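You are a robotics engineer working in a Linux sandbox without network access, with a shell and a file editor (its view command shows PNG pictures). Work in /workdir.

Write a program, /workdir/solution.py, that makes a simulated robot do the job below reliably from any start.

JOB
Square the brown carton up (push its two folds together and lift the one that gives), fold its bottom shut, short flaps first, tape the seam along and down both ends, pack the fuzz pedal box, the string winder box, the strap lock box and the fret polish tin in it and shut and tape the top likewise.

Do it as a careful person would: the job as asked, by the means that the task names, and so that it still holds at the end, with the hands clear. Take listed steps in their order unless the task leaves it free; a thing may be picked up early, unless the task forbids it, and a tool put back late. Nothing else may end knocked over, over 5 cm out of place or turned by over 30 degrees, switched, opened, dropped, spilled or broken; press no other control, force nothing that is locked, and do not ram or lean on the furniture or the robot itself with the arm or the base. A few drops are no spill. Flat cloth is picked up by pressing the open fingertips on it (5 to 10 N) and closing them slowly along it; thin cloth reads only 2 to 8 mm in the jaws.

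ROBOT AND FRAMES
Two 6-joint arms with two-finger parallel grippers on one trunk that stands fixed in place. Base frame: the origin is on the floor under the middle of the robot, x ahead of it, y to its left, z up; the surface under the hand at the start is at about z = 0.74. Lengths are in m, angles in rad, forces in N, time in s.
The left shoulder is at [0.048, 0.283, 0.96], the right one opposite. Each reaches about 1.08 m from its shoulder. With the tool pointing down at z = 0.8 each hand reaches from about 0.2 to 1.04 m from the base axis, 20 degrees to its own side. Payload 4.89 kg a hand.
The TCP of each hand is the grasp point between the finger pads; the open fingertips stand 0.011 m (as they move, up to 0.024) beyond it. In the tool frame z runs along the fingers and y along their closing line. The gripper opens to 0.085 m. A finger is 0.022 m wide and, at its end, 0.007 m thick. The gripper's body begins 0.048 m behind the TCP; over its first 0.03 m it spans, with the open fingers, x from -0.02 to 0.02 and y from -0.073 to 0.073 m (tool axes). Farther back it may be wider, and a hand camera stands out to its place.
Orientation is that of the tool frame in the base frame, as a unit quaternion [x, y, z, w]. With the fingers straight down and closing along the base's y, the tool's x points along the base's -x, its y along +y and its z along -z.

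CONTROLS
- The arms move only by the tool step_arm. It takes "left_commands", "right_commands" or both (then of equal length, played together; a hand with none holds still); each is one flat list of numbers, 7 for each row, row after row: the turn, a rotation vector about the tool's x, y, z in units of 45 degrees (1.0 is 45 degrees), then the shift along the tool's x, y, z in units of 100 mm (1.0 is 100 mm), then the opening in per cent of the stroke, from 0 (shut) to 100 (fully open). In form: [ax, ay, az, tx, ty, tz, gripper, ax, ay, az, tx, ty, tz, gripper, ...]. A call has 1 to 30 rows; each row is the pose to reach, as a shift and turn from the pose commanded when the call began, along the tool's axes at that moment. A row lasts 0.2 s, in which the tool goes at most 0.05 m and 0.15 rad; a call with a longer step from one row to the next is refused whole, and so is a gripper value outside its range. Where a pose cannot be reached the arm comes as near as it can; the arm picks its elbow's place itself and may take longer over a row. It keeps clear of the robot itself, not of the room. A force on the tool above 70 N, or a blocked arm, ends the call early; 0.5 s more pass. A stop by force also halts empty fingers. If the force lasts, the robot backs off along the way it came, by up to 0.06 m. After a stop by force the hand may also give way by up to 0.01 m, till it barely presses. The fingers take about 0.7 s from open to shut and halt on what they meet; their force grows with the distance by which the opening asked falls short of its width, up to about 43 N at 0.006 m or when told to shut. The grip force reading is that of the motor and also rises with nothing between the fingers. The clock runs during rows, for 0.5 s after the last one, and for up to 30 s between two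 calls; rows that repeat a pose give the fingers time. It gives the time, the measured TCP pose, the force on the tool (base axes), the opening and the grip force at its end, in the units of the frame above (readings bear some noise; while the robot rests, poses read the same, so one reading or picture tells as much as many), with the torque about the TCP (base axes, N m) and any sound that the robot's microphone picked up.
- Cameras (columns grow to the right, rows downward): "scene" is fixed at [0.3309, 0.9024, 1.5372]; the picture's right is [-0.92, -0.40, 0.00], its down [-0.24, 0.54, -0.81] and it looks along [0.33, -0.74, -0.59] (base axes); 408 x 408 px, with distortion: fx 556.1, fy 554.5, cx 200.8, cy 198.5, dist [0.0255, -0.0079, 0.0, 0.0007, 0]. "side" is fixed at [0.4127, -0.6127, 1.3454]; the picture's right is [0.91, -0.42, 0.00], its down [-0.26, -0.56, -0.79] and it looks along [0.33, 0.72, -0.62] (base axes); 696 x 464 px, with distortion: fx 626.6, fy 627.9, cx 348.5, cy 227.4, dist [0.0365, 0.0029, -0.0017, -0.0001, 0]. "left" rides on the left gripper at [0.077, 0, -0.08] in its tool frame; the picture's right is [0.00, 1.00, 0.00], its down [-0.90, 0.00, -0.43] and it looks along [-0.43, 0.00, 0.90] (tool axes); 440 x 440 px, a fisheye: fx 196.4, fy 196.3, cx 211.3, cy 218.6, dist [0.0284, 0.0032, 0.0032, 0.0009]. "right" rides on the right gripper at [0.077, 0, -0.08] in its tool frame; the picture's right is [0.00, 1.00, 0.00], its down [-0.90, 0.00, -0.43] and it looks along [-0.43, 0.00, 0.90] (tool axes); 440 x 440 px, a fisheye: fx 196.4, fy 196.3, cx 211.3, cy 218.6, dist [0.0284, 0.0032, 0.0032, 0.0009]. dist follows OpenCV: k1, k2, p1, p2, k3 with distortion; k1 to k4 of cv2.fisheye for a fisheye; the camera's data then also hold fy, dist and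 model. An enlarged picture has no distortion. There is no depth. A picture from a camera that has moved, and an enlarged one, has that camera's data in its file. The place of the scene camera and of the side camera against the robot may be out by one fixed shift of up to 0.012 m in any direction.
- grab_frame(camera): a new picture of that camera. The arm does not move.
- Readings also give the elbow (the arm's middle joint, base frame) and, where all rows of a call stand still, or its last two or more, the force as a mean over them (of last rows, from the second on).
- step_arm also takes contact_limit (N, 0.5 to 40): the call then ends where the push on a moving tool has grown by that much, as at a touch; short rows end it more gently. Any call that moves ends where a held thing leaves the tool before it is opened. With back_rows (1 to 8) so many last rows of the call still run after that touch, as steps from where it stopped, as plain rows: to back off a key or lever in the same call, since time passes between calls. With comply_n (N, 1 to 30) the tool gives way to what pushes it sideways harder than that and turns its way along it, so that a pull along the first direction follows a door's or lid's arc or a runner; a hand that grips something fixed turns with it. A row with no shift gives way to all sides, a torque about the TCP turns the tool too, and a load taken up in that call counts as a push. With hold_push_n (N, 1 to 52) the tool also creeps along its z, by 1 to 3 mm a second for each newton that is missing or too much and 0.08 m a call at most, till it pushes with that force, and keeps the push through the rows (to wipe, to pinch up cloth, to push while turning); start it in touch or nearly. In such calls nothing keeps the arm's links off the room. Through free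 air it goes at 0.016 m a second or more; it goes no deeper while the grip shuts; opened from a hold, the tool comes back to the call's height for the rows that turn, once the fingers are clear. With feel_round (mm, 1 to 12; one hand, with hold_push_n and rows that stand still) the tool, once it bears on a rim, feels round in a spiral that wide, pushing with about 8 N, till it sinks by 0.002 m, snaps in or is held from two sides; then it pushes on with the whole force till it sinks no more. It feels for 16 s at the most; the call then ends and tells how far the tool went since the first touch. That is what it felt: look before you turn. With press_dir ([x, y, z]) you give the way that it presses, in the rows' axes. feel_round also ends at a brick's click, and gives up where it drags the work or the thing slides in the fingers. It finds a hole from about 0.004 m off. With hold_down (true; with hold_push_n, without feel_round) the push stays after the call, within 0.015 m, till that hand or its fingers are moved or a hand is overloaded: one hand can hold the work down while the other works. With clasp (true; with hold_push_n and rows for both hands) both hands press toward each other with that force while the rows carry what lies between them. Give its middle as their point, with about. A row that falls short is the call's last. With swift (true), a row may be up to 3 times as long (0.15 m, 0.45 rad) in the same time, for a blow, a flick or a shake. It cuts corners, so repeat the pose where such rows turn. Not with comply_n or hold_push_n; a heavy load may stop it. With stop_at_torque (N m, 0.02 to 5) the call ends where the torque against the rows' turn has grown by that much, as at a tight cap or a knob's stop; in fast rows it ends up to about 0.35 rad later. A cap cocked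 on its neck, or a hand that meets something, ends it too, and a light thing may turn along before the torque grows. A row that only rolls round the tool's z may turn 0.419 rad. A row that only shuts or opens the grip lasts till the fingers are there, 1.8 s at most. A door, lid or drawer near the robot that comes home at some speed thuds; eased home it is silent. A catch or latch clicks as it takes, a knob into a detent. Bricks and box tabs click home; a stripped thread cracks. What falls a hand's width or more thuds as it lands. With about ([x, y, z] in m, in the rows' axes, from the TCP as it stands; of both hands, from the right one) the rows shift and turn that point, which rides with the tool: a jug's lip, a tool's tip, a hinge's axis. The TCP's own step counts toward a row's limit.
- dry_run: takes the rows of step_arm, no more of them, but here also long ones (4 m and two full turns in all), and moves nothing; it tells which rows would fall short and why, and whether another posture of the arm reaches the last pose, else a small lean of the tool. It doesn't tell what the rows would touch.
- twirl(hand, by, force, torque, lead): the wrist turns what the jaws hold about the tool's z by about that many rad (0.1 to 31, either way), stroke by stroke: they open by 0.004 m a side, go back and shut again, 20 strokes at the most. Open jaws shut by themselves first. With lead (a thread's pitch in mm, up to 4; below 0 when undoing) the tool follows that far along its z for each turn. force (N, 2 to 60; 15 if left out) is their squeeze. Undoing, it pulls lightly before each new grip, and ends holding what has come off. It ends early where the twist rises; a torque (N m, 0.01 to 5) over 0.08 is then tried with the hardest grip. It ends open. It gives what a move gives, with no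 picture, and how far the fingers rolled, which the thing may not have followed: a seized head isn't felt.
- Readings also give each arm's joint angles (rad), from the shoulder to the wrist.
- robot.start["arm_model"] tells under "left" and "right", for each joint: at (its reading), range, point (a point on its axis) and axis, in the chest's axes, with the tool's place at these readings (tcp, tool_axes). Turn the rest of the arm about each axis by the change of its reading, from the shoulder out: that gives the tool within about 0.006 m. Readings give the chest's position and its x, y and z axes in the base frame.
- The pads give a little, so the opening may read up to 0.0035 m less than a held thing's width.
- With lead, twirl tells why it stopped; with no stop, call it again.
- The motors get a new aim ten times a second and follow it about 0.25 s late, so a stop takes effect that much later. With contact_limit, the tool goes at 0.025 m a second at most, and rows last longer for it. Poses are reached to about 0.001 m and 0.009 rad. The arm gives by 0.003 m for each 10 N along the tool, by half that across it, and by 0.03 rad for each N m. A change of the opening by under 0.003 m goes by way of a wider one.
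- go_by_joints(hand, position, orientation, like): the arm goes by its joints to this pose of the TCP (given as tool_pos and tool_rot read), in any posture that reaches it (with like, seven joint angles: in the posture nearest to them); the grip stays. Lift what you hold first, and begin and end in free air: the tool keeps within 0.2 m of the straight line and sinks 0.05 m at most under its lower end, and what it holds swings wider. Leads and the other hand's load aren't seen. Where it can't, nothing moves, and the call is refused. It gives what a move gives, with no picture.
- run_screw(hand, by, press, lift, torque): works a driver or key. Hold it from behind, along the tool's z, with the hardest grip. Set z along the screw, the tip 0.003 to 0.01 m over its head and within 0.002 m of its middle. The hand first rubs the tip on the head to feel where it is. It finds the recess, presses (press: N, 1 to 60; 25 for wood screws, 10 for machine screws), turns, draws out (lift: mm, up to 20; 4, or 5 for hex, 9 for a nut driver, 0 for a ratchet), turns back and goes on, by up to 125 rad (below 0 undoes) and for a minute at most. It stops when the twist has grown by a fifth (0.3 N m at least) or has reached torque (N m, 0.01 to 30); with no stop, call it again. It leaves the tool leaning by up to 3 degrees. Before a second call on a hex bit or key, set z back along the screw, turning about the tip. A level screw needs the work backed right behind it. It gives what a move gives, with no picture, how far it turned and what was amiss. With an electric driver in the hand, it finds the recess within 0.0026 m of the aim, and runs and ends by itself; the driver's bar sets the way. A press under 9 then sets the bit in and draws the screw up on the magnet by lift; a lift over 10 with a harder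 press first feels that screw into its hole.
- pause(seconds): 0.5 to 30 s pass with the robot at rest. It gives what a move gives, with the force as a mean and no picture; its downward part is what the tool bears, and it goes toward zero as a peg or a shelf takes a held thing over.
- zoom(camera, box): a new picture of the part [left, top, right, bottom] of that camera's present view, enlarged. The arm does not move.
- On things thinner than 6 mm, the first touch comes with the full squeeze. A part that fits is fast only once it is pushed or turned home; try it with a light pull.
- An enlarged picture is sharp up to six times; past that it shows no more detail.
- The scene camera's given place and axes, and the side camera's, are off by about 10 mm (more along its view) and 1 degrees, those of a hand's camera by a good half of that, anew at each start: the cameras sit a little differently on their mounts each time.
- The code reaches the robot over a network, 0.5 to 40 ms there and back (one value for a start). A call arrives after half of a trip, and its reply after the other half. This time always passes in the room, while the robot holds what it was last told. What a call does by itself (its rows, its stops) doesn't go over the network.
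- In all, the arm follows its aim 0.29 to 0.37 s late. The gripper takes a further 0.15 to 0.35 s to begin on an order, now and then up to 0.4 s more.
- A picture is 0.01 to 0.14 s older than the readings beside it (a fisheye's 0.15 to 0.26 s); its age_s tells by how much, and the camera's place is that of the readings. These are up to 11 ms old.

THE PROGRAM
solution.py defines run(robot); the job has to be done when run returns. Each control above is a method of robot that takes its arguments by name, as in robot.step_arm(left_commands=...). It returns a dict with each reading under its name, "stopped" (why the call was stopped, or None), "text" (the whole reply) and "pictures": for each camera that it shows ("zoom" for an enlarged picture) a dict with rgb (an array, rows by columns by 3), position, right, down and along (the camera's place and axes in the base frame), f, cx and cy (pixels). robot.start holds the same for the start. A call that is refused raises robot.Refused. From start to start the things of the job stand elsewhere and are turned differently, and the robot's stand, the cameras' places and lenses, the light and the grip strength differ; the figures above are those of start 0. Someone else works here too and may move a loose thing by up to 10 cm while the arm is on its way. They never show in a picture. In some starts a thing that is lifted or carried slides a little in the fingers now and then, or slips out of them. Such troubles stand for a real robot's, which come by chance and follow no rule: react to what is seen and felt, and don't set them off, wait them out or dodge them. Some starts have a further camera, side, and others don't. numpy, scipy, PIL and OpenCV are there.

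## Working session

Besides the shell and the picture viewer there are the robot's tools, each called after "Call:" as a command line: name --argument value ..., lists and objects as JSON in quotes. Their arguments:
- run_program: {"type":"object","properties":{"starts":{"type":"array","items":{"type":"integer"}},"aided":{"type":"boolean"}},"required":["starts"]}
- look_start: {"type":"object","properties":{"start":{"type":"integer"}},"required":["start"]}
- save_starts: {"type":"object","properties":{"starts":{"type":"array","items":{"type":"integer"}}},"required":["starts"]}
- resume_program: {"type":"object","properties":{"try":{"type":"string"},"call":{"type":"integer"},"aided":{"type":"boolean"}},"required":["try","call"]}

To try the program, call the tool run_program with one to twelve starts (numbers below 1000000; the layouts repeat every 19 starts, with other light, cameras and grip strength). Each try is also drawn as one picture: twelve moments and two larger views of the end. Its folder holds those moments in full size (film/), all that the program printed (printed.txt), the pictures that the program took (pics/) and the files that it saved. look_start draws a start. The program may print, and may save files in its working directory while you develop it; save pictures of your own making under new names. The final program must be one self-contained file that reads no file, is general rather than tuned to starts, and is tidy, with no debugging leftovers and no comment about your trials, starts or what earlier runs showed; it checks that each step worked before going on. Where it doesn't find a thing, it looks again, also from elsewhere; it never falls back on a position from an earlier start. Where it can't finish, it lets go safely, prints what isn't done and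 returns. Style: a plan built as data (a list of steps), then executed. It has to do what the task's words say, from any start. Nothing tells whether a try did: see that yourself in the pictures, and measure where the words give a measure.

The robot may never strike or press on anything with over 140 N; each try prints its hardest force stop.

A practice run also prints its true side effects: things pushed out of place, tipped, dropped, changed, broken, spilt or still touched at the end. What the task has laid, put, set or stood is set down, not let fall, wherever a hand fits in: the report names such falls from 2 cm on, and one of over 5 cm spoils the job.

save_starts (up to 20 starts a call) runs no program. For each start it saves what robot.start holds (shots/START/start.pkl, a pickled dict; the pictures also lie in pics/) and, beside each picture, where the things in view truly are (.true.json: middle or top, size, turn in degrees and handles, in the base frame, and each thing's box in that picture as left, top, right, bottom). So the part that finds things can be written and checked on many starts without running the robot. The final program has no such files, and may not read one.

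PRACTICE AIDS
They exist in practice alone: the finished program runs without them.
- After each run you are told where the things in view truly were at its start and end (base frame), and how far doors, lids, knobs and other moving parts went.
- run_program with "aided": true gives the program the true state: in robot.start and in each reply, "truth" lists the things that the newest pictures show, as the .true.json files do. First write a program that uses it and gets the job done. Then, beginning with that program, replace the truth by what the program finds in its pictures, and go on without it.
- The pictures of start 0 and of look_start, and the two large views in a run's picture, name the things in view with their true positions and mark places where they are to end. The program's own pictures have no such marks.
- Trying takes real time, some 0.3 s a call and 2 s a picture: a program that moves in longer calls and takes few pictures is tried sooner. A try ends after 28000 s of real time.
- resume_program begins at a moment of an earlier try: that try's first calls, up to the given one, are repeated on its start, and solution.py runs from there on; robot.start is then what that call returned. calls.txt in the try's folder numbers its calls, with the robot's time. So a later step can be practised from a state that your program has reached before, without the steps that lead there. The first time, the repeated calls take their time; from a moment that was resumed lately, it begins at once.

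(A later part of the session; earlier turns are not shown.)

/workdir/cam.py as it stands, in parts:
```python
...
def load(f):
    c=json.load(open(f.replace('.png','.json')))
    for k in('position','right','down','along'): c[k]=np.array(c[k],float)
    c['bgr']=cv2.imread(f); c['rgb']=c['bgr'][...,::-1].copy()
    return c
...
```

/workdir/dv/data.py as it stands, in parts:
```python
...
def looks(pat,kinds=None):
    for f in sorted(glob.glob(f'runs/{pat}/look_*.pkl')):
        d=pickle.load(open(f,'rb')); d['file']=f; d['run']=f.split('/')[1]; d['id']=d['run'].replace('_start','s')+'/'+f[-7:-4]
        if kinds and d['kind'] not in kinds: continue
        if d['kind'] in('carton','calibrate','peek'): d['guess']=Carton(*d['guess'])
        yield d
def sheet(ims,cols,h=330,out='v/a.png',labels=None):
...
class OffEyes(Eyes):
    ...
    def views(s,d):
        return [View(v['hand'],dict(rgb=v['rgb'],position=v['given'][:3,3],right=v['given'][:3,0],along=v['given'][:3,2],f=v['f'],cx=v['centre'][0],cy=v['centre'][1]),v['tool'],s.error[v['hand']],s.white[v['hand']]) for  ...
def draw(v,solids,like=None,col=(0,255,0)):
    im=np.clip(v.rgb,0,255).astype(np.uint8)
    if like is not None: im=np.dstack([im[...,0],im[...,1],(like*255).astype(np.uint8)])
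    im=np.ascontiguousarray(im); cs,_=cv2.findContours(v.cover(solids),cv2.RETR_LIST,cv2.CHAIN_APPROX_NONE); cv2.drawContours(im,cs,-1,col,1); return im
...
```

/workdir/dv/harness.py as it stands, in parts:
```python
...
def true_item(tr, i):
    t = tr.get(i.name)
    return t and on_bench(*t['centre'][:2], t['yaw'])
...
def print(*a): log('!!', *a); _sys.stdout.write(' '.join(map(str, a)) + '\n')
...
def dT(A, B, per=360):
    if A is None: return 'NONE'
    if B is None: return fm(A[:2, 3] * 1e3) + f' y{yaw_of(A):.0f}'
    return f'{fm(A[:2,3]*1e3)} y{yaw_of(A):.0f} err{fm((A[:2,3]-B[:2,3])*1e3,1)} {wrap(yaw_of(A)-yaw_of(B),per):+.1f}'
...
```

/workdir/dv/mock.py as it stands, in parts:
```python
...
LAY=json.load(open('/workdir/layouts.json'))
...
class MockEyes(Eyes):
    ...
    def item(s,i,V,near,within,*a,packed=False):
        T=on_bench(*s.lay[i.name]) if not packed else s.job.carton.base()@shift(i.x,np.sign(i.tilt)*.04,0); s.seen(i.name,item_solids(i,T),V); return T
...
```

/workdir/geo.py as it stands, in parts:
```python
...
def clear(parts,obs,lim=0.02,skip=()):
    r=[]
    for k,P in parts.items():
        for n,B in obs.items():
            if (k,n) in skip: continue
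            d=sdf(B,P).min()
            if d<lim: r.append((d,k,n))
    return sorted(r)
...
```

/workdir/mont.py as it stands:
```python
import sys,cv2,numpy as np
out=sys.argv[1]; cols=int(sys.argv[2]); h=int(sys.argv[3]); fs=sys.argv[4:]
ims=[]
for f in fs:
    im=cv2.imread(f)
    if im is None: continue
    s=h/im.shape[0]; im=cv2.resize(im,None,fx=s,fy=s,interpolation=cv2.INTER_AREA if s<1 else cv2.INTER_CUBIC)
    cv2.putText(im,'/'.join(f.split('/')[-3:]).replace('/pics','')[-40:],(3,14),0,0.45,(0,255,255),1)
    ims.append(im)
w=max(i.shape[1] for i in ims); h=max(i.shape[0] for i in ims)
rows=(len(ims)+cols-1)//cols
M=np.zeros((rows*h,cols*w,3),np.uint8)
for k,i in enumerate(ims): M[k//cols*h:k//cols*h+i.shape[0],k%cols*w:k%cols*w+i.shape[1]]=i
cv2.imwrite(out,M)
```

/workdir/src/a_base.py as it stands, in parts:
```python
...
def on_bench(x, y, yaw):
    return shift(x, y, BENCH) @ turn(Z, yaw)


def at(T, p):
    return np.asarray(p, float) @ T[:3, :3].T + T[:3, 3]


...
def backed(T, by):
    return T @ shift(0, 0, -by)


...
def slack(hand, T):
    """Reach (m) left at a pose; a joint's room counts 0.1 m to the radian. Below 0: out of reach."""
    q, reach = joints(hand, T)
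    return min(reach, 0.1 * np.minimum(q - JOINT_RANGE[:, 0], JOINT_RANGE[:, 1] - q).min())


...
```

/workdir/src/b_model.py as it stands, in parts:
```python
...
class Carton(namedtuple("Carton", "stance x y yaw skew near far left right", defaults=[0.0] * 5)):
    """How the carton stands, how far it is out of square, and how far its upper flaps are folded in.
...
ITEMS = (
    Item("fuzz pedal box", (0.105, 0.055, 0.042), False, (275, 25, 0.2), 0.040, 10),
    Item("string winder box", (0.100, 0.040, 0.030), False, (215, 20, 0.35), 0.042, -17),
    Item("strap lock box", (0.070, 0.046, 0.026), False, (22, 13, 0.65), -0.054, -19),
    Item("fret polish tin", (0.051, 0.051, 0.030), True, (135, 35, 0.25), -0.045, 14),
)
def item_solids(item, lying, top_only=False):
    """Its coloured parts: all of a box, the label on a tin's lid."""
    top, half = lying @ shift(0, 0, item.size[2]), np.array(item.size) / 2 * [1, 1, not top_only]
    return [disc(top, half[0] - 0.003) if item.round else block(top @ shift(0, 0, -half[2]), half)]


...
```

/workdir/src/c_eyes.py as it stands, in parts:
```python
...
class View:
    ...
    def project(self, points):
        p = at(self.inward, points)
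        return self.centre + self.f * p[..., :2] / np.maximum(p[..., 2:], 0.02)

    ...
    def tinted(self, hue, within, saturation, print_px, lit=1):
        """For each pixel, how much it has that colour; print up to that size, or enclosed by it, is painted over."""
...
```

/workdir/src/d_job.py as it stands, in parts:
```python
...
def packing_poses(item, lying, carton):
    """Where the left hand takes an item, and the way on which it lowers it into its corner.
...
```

```bash
cd /workdir; sed -n '/== 27/,$p' runs/051_start17/log.txt | cut -c1-200 | head -40; grep -E "gun torque" runs/051*/log.txt; sed -n '/== 22/,$p' runs/051_start2/log.txt | cut -c1-200 | head -14;  sed -n '/== 22/,$p' runs/051_start12/log.txt | cut -c1-200 | head -14
```

```text
== 27 take the tape gun for the top (1833 s)
[337] take_g:315 l(711,1,1065) F(-0.0,0.1,-0.0) g0 r(877,-639,990) F(0.3,-0.4,0.1) g0
      spot 0.89 2
   SEEN gun (825,-635) y7 err(-1.9,-1.4) +1.5
[339] take_g:323 r(809,-637,821) F(-0.1,-0.3,-0.5) g68
[340] take_g:324 r(854,-633,770) F(-0.7,0.2,-0.2) g68
[341] take_g:325 r(854,-633,770) F(0.1,0.0,0.2) g22
[342] take_g:326 r(853,-632,829) F(-0.1,-0.1,-4.0) g22
      gun torque (-0.10,0.37,-0.02)
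== 28 tape the top (1864 s)
[343] tape:368 l(711,-292,940) F(0.0,-0.2,-0.1) g58
[344] tape:369 l(709,-290,872) F(2.4,-0.5,6.8) g58
[345] tape:370 l(709,-290,865) F(1.4,0.2,20.4) g60
[346] tape:372 r(858,-598,1036) F(0.9,0.2,0.6) g0
    >> heard: thud
    >> stopped in row 11 (right hand): the held thing left the tool; the commanded pose is now the measured one
!! tape the top: what the right hand held slipped out
[347] let_go:87 l(687,-284,883) F(-1.1,0.1,2.6) g59 r(833,-606,1062) F(0.7,0.4,0.4) g0
    >> stopped in row 4 (left hand): the held thing left the tool; the commanded pose is now the measured one
[348] let_go:87 l(688,-283,899) F(-0.9,0.2,0.8) g59 r(831,-606,1065) F(1.0,0.0,0.6) g0
[349] let_go:87 l(688,-283,899) F(-0.3,0.1,0.2) g56 r(831,-606,1065) F(0.3,0.2,0.3) g0
[350] let_go:89 l(742,-151,1063) F(-0.2,0.0,0.1) g58 r(742,-472,1064) F(-0.3,0.2,-0.1) g0
[351] inspec:64 l(742,-150,1065) F(0.0,0.0,0.1) g58
   SEEN 0.82 bottom 753,-307 y-19.2 s-0.1 f(88,88,52,89)  err(-0.1,+0.6) y+1.1 s-0.1 true f(87,87,52,52) rms0.4 tilt90 
      taped ..........................
[353] is_tap:412 l(574,-240,1025) F(0.0,-0.1,0.0) g58 r(698,-618,1066) F(0.0,-0.2,0.1) g0
      taped .......######.............
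[355] let_go:87 l(551,-233,1055) F(-0.1,-0.4,-0.7) g58 r(687,-634,1101) F(0.3,0.6,0.4) g0
[356] let_go:89 l(727,-144,1064) F(0.3,-0.2,0.1) g58 r(728,-466,1063) F(0.1,0.0,0.0) g0
[357] take_g:315 l(698,2,1064) F(-0.2,0.2,0.2) g58 r(888,-642,991) F(0.2,-0.2,0.1) g0
      spot 0.00 1
   SEEN gun NONE
[359] take_g:315 l(699,5,1065) F(-0.1,-0.0,-0.1) g58 r(795,-648,1067) F(-0.1,0.0,0.2) g0
      spot 0.07 1
   SEEN gun NONE
[361] take_g:315 l(698,4,1064) F(-0.1,-0.0,-0.1) g58 r(853,-678,1110) F(-0.1,0.0,0.1) g0
      spot 0.05 1
   SEEN gun NONE
!! Stopped at 'tape the top': the tape gun is not to be seen.
!! Not done: tape the top; put the tape gun back after the top.
runs/051_start1/log.txt:      gun torque (-0.08,0.43,-0.02)
runs/051_start1/log.txt:      gun torque (-0.07,0.36,-0.03)
runs/051_start10/log.txt:      gun torque (-0.06,0.40,0.02)
runs/051_start10/log.txt:      gun torque (-0.07,0.38,0.01)
runs/051_start12/log.txt:      gun torque (-0.09,0.37,0.00)
runs/051_start12/log.txt:      gun torque (-0.10,0.35,0.01)
runs/051_start13/log.txt:      gun torque (-0.10,0.37,0.00)
runs/051_start13/log.txt:      gun torque (-0.07,0.39,0.01)
runs/051_start16/log.txt:      gun torque (-0.11,0.33,-0.02)
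runs/051_start16/log.txt:      gun torque (-0.05,0.39,-0.04)
runs/051_start17/log.txt:      gun torque (-0.11,0.37,0.00)
runs/051_start17/log.txt:      gun torque (-0.10,0.37,-0.02)
runs/051_start2/log.txt:      gun torque (-0.08,0.33,0.00)
runs/051_start8/log.txt:      gun torque (-0.09,0.34,0.00)
runs/051_start8/log.txt:      gun torque (-0.08,0.35,-0.04)
== 22 pack the fret polish tin (1450 s)
[263] find:436 l(919,68,944) F(0.1,-0.0,0.1) g0 r(614,-476,1064) F(0.0,-0.1,0.2) g26
      spot 0.77 1
   SEEN item fret p (955,39) y-19 err(-2.1,-0.0) -82.3 z0.755 t0
[265] pack:448 l(934,72,974) F(0.3,0.5,-0.1) g69
[266] pack:448 l(942,68,835) F(0.2,-0.2,-0.3) g69
      spot 0.80 1
   SEEN item fret p (957,41) y8 err(0.1,1.7) -54.9 z0.755 t0
[268] pack:455 l(954,50,777) F(0.9,-0.6,0.6) g69
[269] pack:456 l(955,51,787) F(-0.9,0.6,11.8) g24
[270] pack:456 l(957,50,796) F(-0.0,0.1,1.0) g81
    >> left hand out of reach, approached as far as the arm can: row 1 (row 1: the arm is stretched; short by 0.0 m and 0.052 rad)
!! pack the fret polish tin: the left hand did not get hold
[271] let_go:87 l(946,64,814) F(0.1,0.3,0.9) g81 r(603,-494,1099) F(-0.2,0.4,0.5) g26
== 22 pack the fret polish tin (1807 s)
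[308] find:436 l(905,40,943) F(0.1,-0.4,-0.0) g0 r(614,-535,1064) F(0.1,0.3,-0.2) g26
      spot 0.77 1
   SEEN item fret p (946,5) y-11 err(-1.1,0.1) +78.0 z0.755 t0
[310] pack:448 l(922,37,974) F(0.1,-0.4,-0.9) g69
[311] pack:448 l(932,32,833) F(0.6,0.1,-0.3) g69
      spot 0.80 1
   SEEN item fret p (948,6) y-15 err(1.1,1.2) +74.0 z0.755 t0
[313] pack:455 l(941,16,778) F(0.7,-0.4,-0.2) g69
[314] pack:456 l(942,14,791) F(-0.5,0.8,7.0) g0
    >> stopped in row 3 (left hand): the held thing left the tool; the commanded pose is now the measured one
[315] pack:456 l(943,14,791) F(-5.0,2.1,26.5) g0
[316] pack:456 l(943,15,791) F(-3.4,1.6,26.6) g0
[317] pack:456 l(943,14,792) F(0.1,-0.1,0.3) g82
```

```bash
cd /workdir; for d in runs/051*; do echo $d; grep -E "^!!" $d/log.txt | cut -c1-120; sed -n '/== 4 /,/== 10/p' $d/log.txt | grep -E "SEEN 0" | awk '{printf "   %s %s %s |", $4,$5,$6}'; echo; grep -E "taped|SEEN bench" $d/log.txt | grep -v "fuzz NONE" | sed -E 's/.*gun \([^)]*\) y-?[0-9]+//' | cut -c1-220 | tr '\n' ' '; echo; done; ls runs/051_start17/film | head -20; ls runs/051_start17/pics | tail -5
```

```text
runs/051_start1
!! The carton is packed, shut and taped.
   773,-86 y0.6 s5.9 |   774,-69 y1.2 s-1.1 |   812,-106 y-90.1 s-0.1 |   835,-110 y-13.0 s7.0 |   856,-110 y-16.6 s2.5 |   840,-105 y-16.9 s2.5 |   842,-103 y-17.0 s2.4 |
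      taped ##########################  err(-1.1,2.5) -0.5 fuzz (797,118) y99 err(-0.4,6.5) -0.7 strin(944,247) y-15 err(-1.7,0.3) +0.8 strap(836,244) y81 err(-1.6,0.1) -0.4 fret (923,171) y17 err(-1.0,0.8) -57.9       taped ######################....       taped ########################## !! The carton is packed, shut and taped. 
runs/051_start10
!! The carton is packed, shut and taped.
   617,-218 y0.6 s0.0 |   657,-213 y-89.6 s0.5 |   688,-218 y-22.9 s6.3 |   704,-221 y-26.9 s2.3 |   690,-214 y-27.3 s2.4 |   692,-212 y-27.4 s2.1 |
      taped ##########################  fuzz (651,-9) y0 err(0.8,1.3) +0.3 strin(790,-8) y0 err(-0.1,2.0) +0.0 strap(639,146) y23 err(0.2,-0.2) +0.2 fret (793,102) y-3 err(-26.4,2.9) -26.7       taped ########################## !! The carton is packed, shut and taped. 
runs/051_start12
!! pack the fret polish tin: the left hand did not get hold
!! pack the fret polish tin: the left hand did not get hold
!! pack the fret polish tin: the left hand did not get hold
!! Stopped at 'pack the fret polish tin': it did not work in three goes.
!! Not done: pack the fret polish tin; turn the carton for taping its top; fold the far short flap of the top; fold the 
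   668,-248 y0.5 s2.6 |   707,-246 y-89.6 s0.6 |   730,-252 y-23.0 s8.9 |   749,-252 y-28.8 s2.3 |   736,-243 y-29.2 s2.5 |   732,-250 y-29.1 s0.4 |
      taped ........############..####       taped ........############..####       taped ##########################  fuzz (790,-60) y-15 err(0.5,2.1) +0.1 strin(826,70) y63 err(-1.4,1.0) +0.4 strap(675,29) y48 err(0.5,-0.1) +0.3 fret (912,14) y14 err(-35.2,9.1) -76.5 
runs/051_start13
!! The carton is packed, shut and taped.
   783,-220 y-0.2 s2.8 |   819,-222 y-90.1 s-0.0 |   844,-227 y-12.9 s8.8 |   865,-225 y-18.2 s2.6 |   851,-221 y-18.9 s2.5 |   848,-225 y-18.8 s-0.0 |
      taped ##########################  err(-4.0,-1.0) +0.4 fuzz (833,71) y18 err(0.9,0.5) +0.5 strin(984,90) y-29 err(-0.4,-0.2) +0.7 strap(762,193) y-21 err(0.9,-0.9) -0.7 fret (879,169) y-4 err(-0.3,-0.8) +34.0       taped ####################......       taped ########################## !! The carton is packed, shut and taped. 
runs/051_start16
!! The carton is packed, shut and taped.
   668,-212 y0.6 s3.2 |   707,-213 y-90.3 s-0.5 |   730,-219 y-17.9 s8.4 |   748,-218 y-22.8 s2.6 |   736,-211 y-22.8 s2.6 |   738,-209 y-22.7 s2.3 |
      taped ##########################  err(-0.9,0.2) -0.4 fuzz (744,35) y4 err(-0.4,0.5) +0.0 strin(918,121) y58 err(-1.0,0.4) -0.3 strap(684,117) y19 err(0.0,0.1) -0.4 fret (796,140) y16 err(0.1,-0.2) +12.3       taped ########################## !! The carton is packed, shut and taped. 
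runs/051_start17
!! tape the top: what the right hand held slipped out
!! Stopped at 'tape the top': the tape gun is not to be seen.
!! Not done: tape the top; put the tape gun back after the top.
   718,-309 y0.5 s0.1 |   757,-302 y-89.2 s0.3 |   780,-305 y-22.0 s6.7 |   798,-309 y-25.9 s2.4 |   784,-301 y-25.8 s2.3 |   779,-310 y-23.3 s0.6 |
      taped ##########################  fuzz (720,-42) y-1 err(0.5,-0.0) +0.5 strin(904,-4) y18 err(-1.5,2.5) +0.4 strap(700,78) y-65 err(-1.7,-2.8) +1.6 fret (798,41) y18 err(-0.7,0.7) +50.0       taped ..........................       taped .......######............. 
runs/051_start2
!! pack the fret polish tin: the left hand did not get hold
!! pack the fret polish tin: the left hand did not get hold
!! pack the fret polish tin: the left hand did not get hold
!! Stopped at 'pack the fret polish tin': it did not work in three goes.
!! Not done: pack the fret polish tin; turn the carton for taping its top; fold the far short flap of the top; fold the 
   687,-249 y-0.4 s2.6 |   724,-249 y-90.0 s0.2 |   743,-250 y-23.2 s6.1 |   761,-254 y-26.2 s2.5 |   746,-246 y-26.8 s2.6 |   744,-253 y-26.7 s0.2 |
      taped ##########################  err(-4.2,-0.3) +0.3 fuzz (880,141) y-26 err(-1.3,-0.2) +0.5 strin(837,21) y-78 err(-1.3,1.1) +0.3 strap(696,25) y63 err(-0.8,-0.5) -0.5 fret (922,44) y-73 err(-34.9,5.3) +44.4 
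runs/051_start8
!! The carton is packed, shut and taped.
   667,-237 y0.7 s2.1 |   701,-237 y-89.1 s0.0 |   724,-241 y-22.6 s8.2 |   741,-242 y-27.1 s2.7 |   727,-233 y-27.0 s2.6 |   729,-231 y-27.3 s2.8 |
      taped ##########################  fuzz (662,-24) y24 err(1.6,0.4) +0.4 strin(801,69) y18 err(-0.1,2.0) +0.7 strap(702,120) y-81 err(-1.2,-0.2) +0.4 fret (883,86) y24 err(-31.4,4.8) -9.4       taped ########################## !! The carton is packed, shut and taped. 
00_0s.png
01_55s.png
02_84s.png
03_126s.png
04_189s.png
05_241s.png
06_346s.png
07_429s.png
08_603s.png
09_832s.png
10_927s.png
11_1068s.png
410_zoom.png
412_zoom.json
412_zoom.png
414_zoom.json
414_zoom.png
```

```bash
cd /workdir; python3 mont.py v/a.png 3 340 runs/051_start17/film/11* $(ls runs/051_start17/pics/*.png | tail -3) $(python3 - <<'E'
import glob,pickle,cv2
k=0
for f in sorted(glob.glob('/workdir/runs/051_start12/look_1[45]*.pkl'))[:2]:
    d=pickle.load(open(f,'rb')); cv2.imwrite(f'/tmp/t{k}.png',d['views'][0]['rgb'][...,::-1]); print(f'/tmp/t{k}.png'); k+=1
E
); python3 - <<'E'
import glob,pickle
for f in sorted(glob.glob('/workdir/runs/051_start17/look_3[56]*.pkl')):
    d=pickle.load(open(f,'rb')); print(f,d['truth'].get('red tape gun'))
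E
sed -n '/== 11/,/== 12/p' runs/051_start12/log.txt | grep -E "roller|heard|taped|SEEN|settle" | cut -c1-100 | head -32 | tr '\n' ' ' | sed 's/  */ /g'
```

```text
/workdir/runs/051_start17/look_352.pkl None
/workdir/runs/051_start17/look_358.pkl {'name': 'red tape gun', 'centre': [0.928, -0.725, 0.767], 'size': [0.307, 0.125, 0.058], 'yaw': 12.0, 'tilt': 176, 'foot_top_z': [0.727, 0.808], 'handles': [[0.833, -0.727, 0.761]]}
/workdir/runs/051_start17/look_360.pkl {'name': 'red tape gun', 'centre': [0.928, -0.725, 0.767], 'size': [0.307, 0.125, 0.058], 'yaw': 12.0, 'tilt': 176, 'foot_top_z': [0.727, 0.808], 'handles': [[0.833, -0.727, 0.761]]}
/workdir/runs/051_start17/look_362.pkl {'name': 'red tape gun', 'centre': [0.928, -0.725, 0.767], 'size': [0.307, 0.125, 0.058], 'yaw': 12.0, 'tilt': 176, 'foot_top_z': [0.727, 0.808], 'handles': [[0.833, -0.727, 0.761]]}
 settle (-0.2,-0.0,-0.0) >> heard: rip roller (115.0,-0.6,-50.1) >> heard: rip, rip roller (114.4,-1.8,-13.8) >> heard: rip roller (92.8,-0.4,12.6) >> heard: rip roller (50.8,-0.1,13.1) >> heard: rip, rip roller (0.3,-0.3,12.9) settle (0.0,0.0,0.9) >> heard: rip roller (-49.2,1.0,12.2) roller (-91.3,1.7,11.6) >> heard: snap roller (-115.4,0.6,-11.3) >> heard: rip roller (-115.5,0.8,-58.1) >> heard: snap SEEN 0.71 flaps 731,-246 y-28.7 s-0.1 f(90,90,90,90) err(-0.8,+0.1) y-0.0 s-0.5 true f(90,90,90, taped ........############..#### taped ........############..#### SEEN gun (733,-607) y-1 err(-0.8,-1.1) +1.4 settle (0.4,0.0,0.0) roller (113.6,-0.7,-50.5) >> heard: rip, rip roller (113.8,-0.8,-13.5) >> heard: rip roller (91.3,-0.8,12.6) >> heard: rip roller (50.0,-0.7,13.4) 
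```

View /workdir/v/a.png

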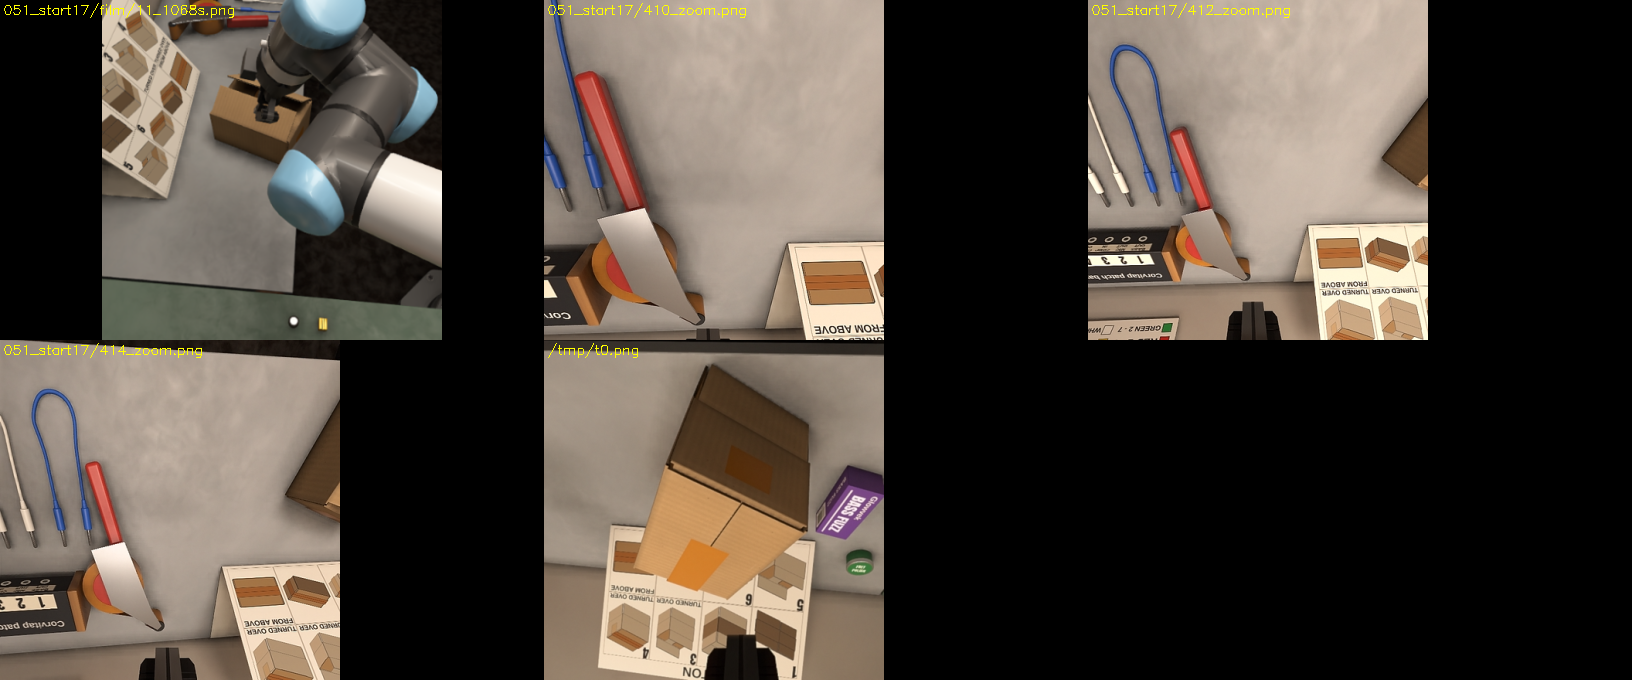

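```bash
cd /workdir; for s in 12 2; do sed -n '/== 11/,/== 12/p' runs/051_start$s/log.txt | sed -n '/settle/,/snap/p' | sed -n '16,42p' | cut -c1-120 | grep -v "^$" | sed 's/  */ /g'; echo; done; cat > /tmp/p.py <<'E'
import sys; sys.argv=['x']
exec(open('/workdir/dv/mock.py').read().split("if __name__")[0])
for n in range(19):
    L=LAY[n]; dx,dy=L['off']; edge=.6+dx; lane=L.get('G',[0,-.41+dy])[1]+.333
    room=min(L[i.name][1]-i.size[0]/2 for i in ITEMS)-.115
    c=Carton('bottom',np.clip(.67,edge+.05,edge+.1),np.clip(room,lane,lane+.08),0); o=''
    for i in ITEMS:
        g,way=packing_poses(i,on_bench(*L[i.name]),c)
        o+=f' | roll{np.degrees(np.arcsin(g[2,1])):+3.0f} lean{np.degrees(np.arcsin(g[2,0])):+3.0f} sl{min(slack("left",g),slack("left",backed(g,.06)))*1e3:4.0f}/{min(slack("left",T) for T in way)*1e3:3.0f}'
    print(f'{n:2d}',o)
E
python3 /tmp/p.py
```

```text
 >> heard: rip, rip
 roller (0.3,-0.3,12.9)
 settle (0.0,0.0,0.9)
[123] tape:388 l(672,-219,941) F(0.4,0.4,0.0) g58
 >> stopped in row 4 (left hand): the held thing left the tool; the commanded pose is now the measured one
[124] tape:388 l(668,-219,970) F(0.3,-0.2,-0.1) g58
[125] tape:388 l(668,-219,970) F(0.1,0.2,-0.0) g58
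[126] tape:389 l(762,-190,950) F(-0.1,-0.1,-0.1) g0
[127] tape:390 l(763,-190,939) F(-0.4,0.2,0.5) g0
[128] tape:391 l(763,-190,938) F(-3.2,2.8,20.6) g0
[129] roll:348 r(684,-226,1134) F(1.2,0.2,5.3) g22
 >> heard: rip
 roller (-49.2,1.0,12.2)
[130] roll:348 r(596,-177,1124) F(0.9,-0.6,4.7) g22
 roller (-91.3,1.7,11.6)
[131] tape:394 r(498,-122,1048) F(0.2,0.6,-4.9) g22
 >> heard: snap
 settle (0.4,0.0,0.0)
[162] roll:348 r(813,-294,1070) F(4.1,-2.6,-3.5) g22
 roller (113.6,-0.7,-50.5)
[163] roll:348 r(807,-291,1106) F(3.6,-2.3,-3.9) g22
 >> heard: rip, rip
 roller (113.8,-0.8,-13.5)
[164] tape:380 r(781,-277,1132) F(0.8,-0.6,2.6) g22
 >> heard: rip
[165] roll:348 r(780,-276,1131) F(0.7,-0.9,4.7) g22
 roller (91.3,-0.8,12.6)

 >> heard: rip, rip
 roller (0.8,-1.5,14.3)
 settle (0.0,0.0,2.3)
[125] tape:388 l(684,-224,937) F(-0.4,-0.3,-0.9) g58
 >> stopped in row 4 (left hand): the held thing left the tool; the commanded pose is now the measured one
[126] tape:388 l(679,-225,970) F(0.5,0.1,-0.1) g58
[127] tape:388 l(679,-225,970) F(0.0,0.3,0.0) g58
[128] tape:389 l(772,-192,950) F(-0.1,-0.3,-0.2) g0
[129] tape:390 l(773,-192,938) F(0.4,0.3,0.3) g0
[130] tape:391 l(773,-191,938) F(-3.0,2.2,21.1) g0
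[131] roll:348 r(693,-230,1136) F(1.1,-0.4,4.9) g22
 >> heard: rip, rip, rip
 roller (-49.0,-1.4,11.8)
[132] roll:348 r(602,-185,1125) F(1.0,0.3,4.6) g22
 >> heard: rip, rip, rip
 roller (-91.4,-1.6,11.3)
[133] tape:394 r(502,-135,1048) F(-0.9,0.1,-4.6) g22
[134] roll:348 r(507,-137,1051) F(-4.3,2.4,-4.1) g22
 >> heard: rip
 roller (-114.8,-1.0,-11.1)
[135] roll:348 r(507,-138,1004) F(-5.2,2.8,-3.4) g22
 >> heard: rip, rip
 roller (-114.5,-1.3,-58.3)
[136] tape:401 r(526,-147,1023) F(-2.6,1.8,-4.2) g22
[137] tape:401 r(536,-152,1032) F(-2.0,1.1,-4.4) g22
[138] tape:401 r(545,-155,1038) F(-4.6,2.4,-3.4) g22
 >> heard: snap

 0  | roll +0 lean-12 sl  43/111 | roll +0 lean-12 sl  90/112 | roll +0 lean +0 sl  97/ 34 | roll +0 lean +0 sl  84/ 39
 1  | roll +0 lean-12 sl 106/ 64 | roll +0 lean-12 sl  76/ 66 | roll +0 lean +0 sl 100/ 34 | roll +0 lean +0 sl  19/ 38
 2  | roll +0 lean-12 sl  95/ 53 | roll +0 lean-12 sl  85/ 55 | roll +0 lean +0 sl 110/ 53 | roll+20 lean +0 sl  39/ 55
 3  | roll +0 lean-12 sl 112/102 | roll +0 lean-12 sl  97/105 | roll +0 lean +0 sl  61/ 43 | roll +0 lean +0 sl  29/ 47
 4  | roll +0 lean-12 sl  96/107 | roll +0 lean-12 sl  99/109 | roll +0 lean +0 sl  79/ 43 | roll +0 lean +0 sl  24/ 47
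 5  | roll +0 lean-12 sl 112/104 | roll +0 lean-12 sl  69/106 | roll +0 lean +0 sl 113/ 42 | roll +0 lean +0 sl  69/ 45
 6  | roll +0 lean-12 sl 111/ 59 | roll +0 lean-12 sl  15/ 61 | roll +0 lean +0 sl 118/ 46 | roll +0 lean +0 sl  84/ 49
 7  | roll +0 lean-12 sl  95/115 | roll +0 lean-12 sl 101/117 | roll +0 lean +0 sl 119/ 34 | roll +0 lean +0 sl 117/ 38
 8  | roll +0 lean-12 sl  71/ 37 | roll +0 lean-12 sl  44/ 39 | roll +0 lean +0 sl 107/ 55 | roll+10 lean +0 sl  43/ 55
 9  | roll +0 lean-12 sl 117/ 93 | roll +0 lean-12 sl  91/ 95 | roll +0 lean +0 sl  96/ 46 | roll +0 lean +0 sl  97/ 49
10  | roll +0 lean-12 sl 118/ 60 | roll +0 lean-12 sl  96/ 63 | roll +0 lean +0 sl 100/ 55 | roll +0 lean +0 sl  57/ 58
11  | roll +0 lean-12 sl 118/ 81 | roll +0 lean-12 sl  87/ 83 | roll +0 lean +0 sl  99/ 48 | roll +0 lean +0 sl 110/ 51
12  | roll +0 lean-18 sl  96/ 30 | roll +0 lean-12 sl  77/ 13 | roll +0 lean +0 sl 115/ 28 | roll+20 lean +0 sl  26/ 26
13  | roll +0 lean-12 sl  97/ 13 | roll +0 lean-18 sl  21/ 36 | roll +0 lean +0 sl  13/ 32 | roll +0 lean +0 sl  44/ 32
14  | roll +0 lean-12 sl 109/ 65 | roll-10 lean-18 sl  20/ 90 | roll +0 lean +0 sl 108/ 34 | roll +0 lean +0 sl  63/ 38
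15  | roll +0 lean-12 sl 118/ 60 | roll +0 lean-12 sl  77/ 63 | roll +0 lean +0 sl 117/ 55 | roll +0 lean +0 sl 106/ 58
16  | roll +0 lean-12 sl  28/ 77 | roll +0 lean-12 sl  23/ 79 | roll +0 lean +0 sl  49/ 49 | roll +0 lean +0 sl 103/ 51
17  | roll +0 lean-18 sl 108/ 16 | roll +0 lean-18 sl  32/ 18 | roll +0 lean +0 sl 117/ 14 | roll +0 lean +0 sl  16/ 13
18  | roll +0 lean-12 sl 120/104 | roll +0 lean-12 sl  90/106 | roll +0 lean +0 sl 115/ 34 | roll +0 lean +0 sl  35/ 38
```

```bash
cd /workdir; cat > dv/x10.py <<'E'
exec(open('/workdir/dv/data.py').read())
ims=[]; i=ITEMS[3]
D=[d for d in looks('051_start[28]',['bench']) if d['carton'][0]=='bottom']+[d for d in looks('050_start10',['item']) if d['item'][0]==i.name][1:4:2]
for d in D:
    e=OffEyes(d); v=e.views(d)[-1]; T=true_item(d['truth'],i); NOTES.clear()
    like=v.tinted(*i.colour,.016*v.f/np.linalg.norm(v.camera[:3,3]-T[:3,3]))
    P=e.item(i,[v],T[:3,3],.2); print(d['id'],dT(P,T),NOTES)
    p=v.project(at(T,[0,0,.03])).astype(int); r=int(.07*v.f/np.linalg.norm(v.camera[:3,3]-T[:3,3])); sl=np.s_[max(0,p[1]-r):p[1]+r,max(0,p[0]-r):p[0]+r]
    ims+=[draw(v,item_solids(i,T if P is None else P),col=(255,0,0))[sl],(like*255).astype(np.uint8)[sl]]
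sheet(ims,4,250)
E
python3 dv/x10.py; for d in runs/05[01]*; do grep -A6 "settle (.*,0.0,0.0)\|settle (.*,-0.0,-0.0)" $d/log.txt | awk '/settle/{n=0;next} /tape:3/{next} /heard/{n+=gsub(/rip/,"")} /roller.*-1[0-9]\./{printf "%d ",n}'; done
```

```text
051s2/179 (922,44) y-72 err(-34.8,5.2) -135.0 ['spot 0.53 1']
051s8/174 (883,86) y24 err(-31.4,4.7) -9.2 ['spot 0.54 1']
050s10/254 NONE ['spot 0.29 1']
050s10/278 NONE ['spot 0.00 0']
2 2 3 2 2 2 3 2 3 2 3 3 2 2 2 3 4 2 3 2 3 
```

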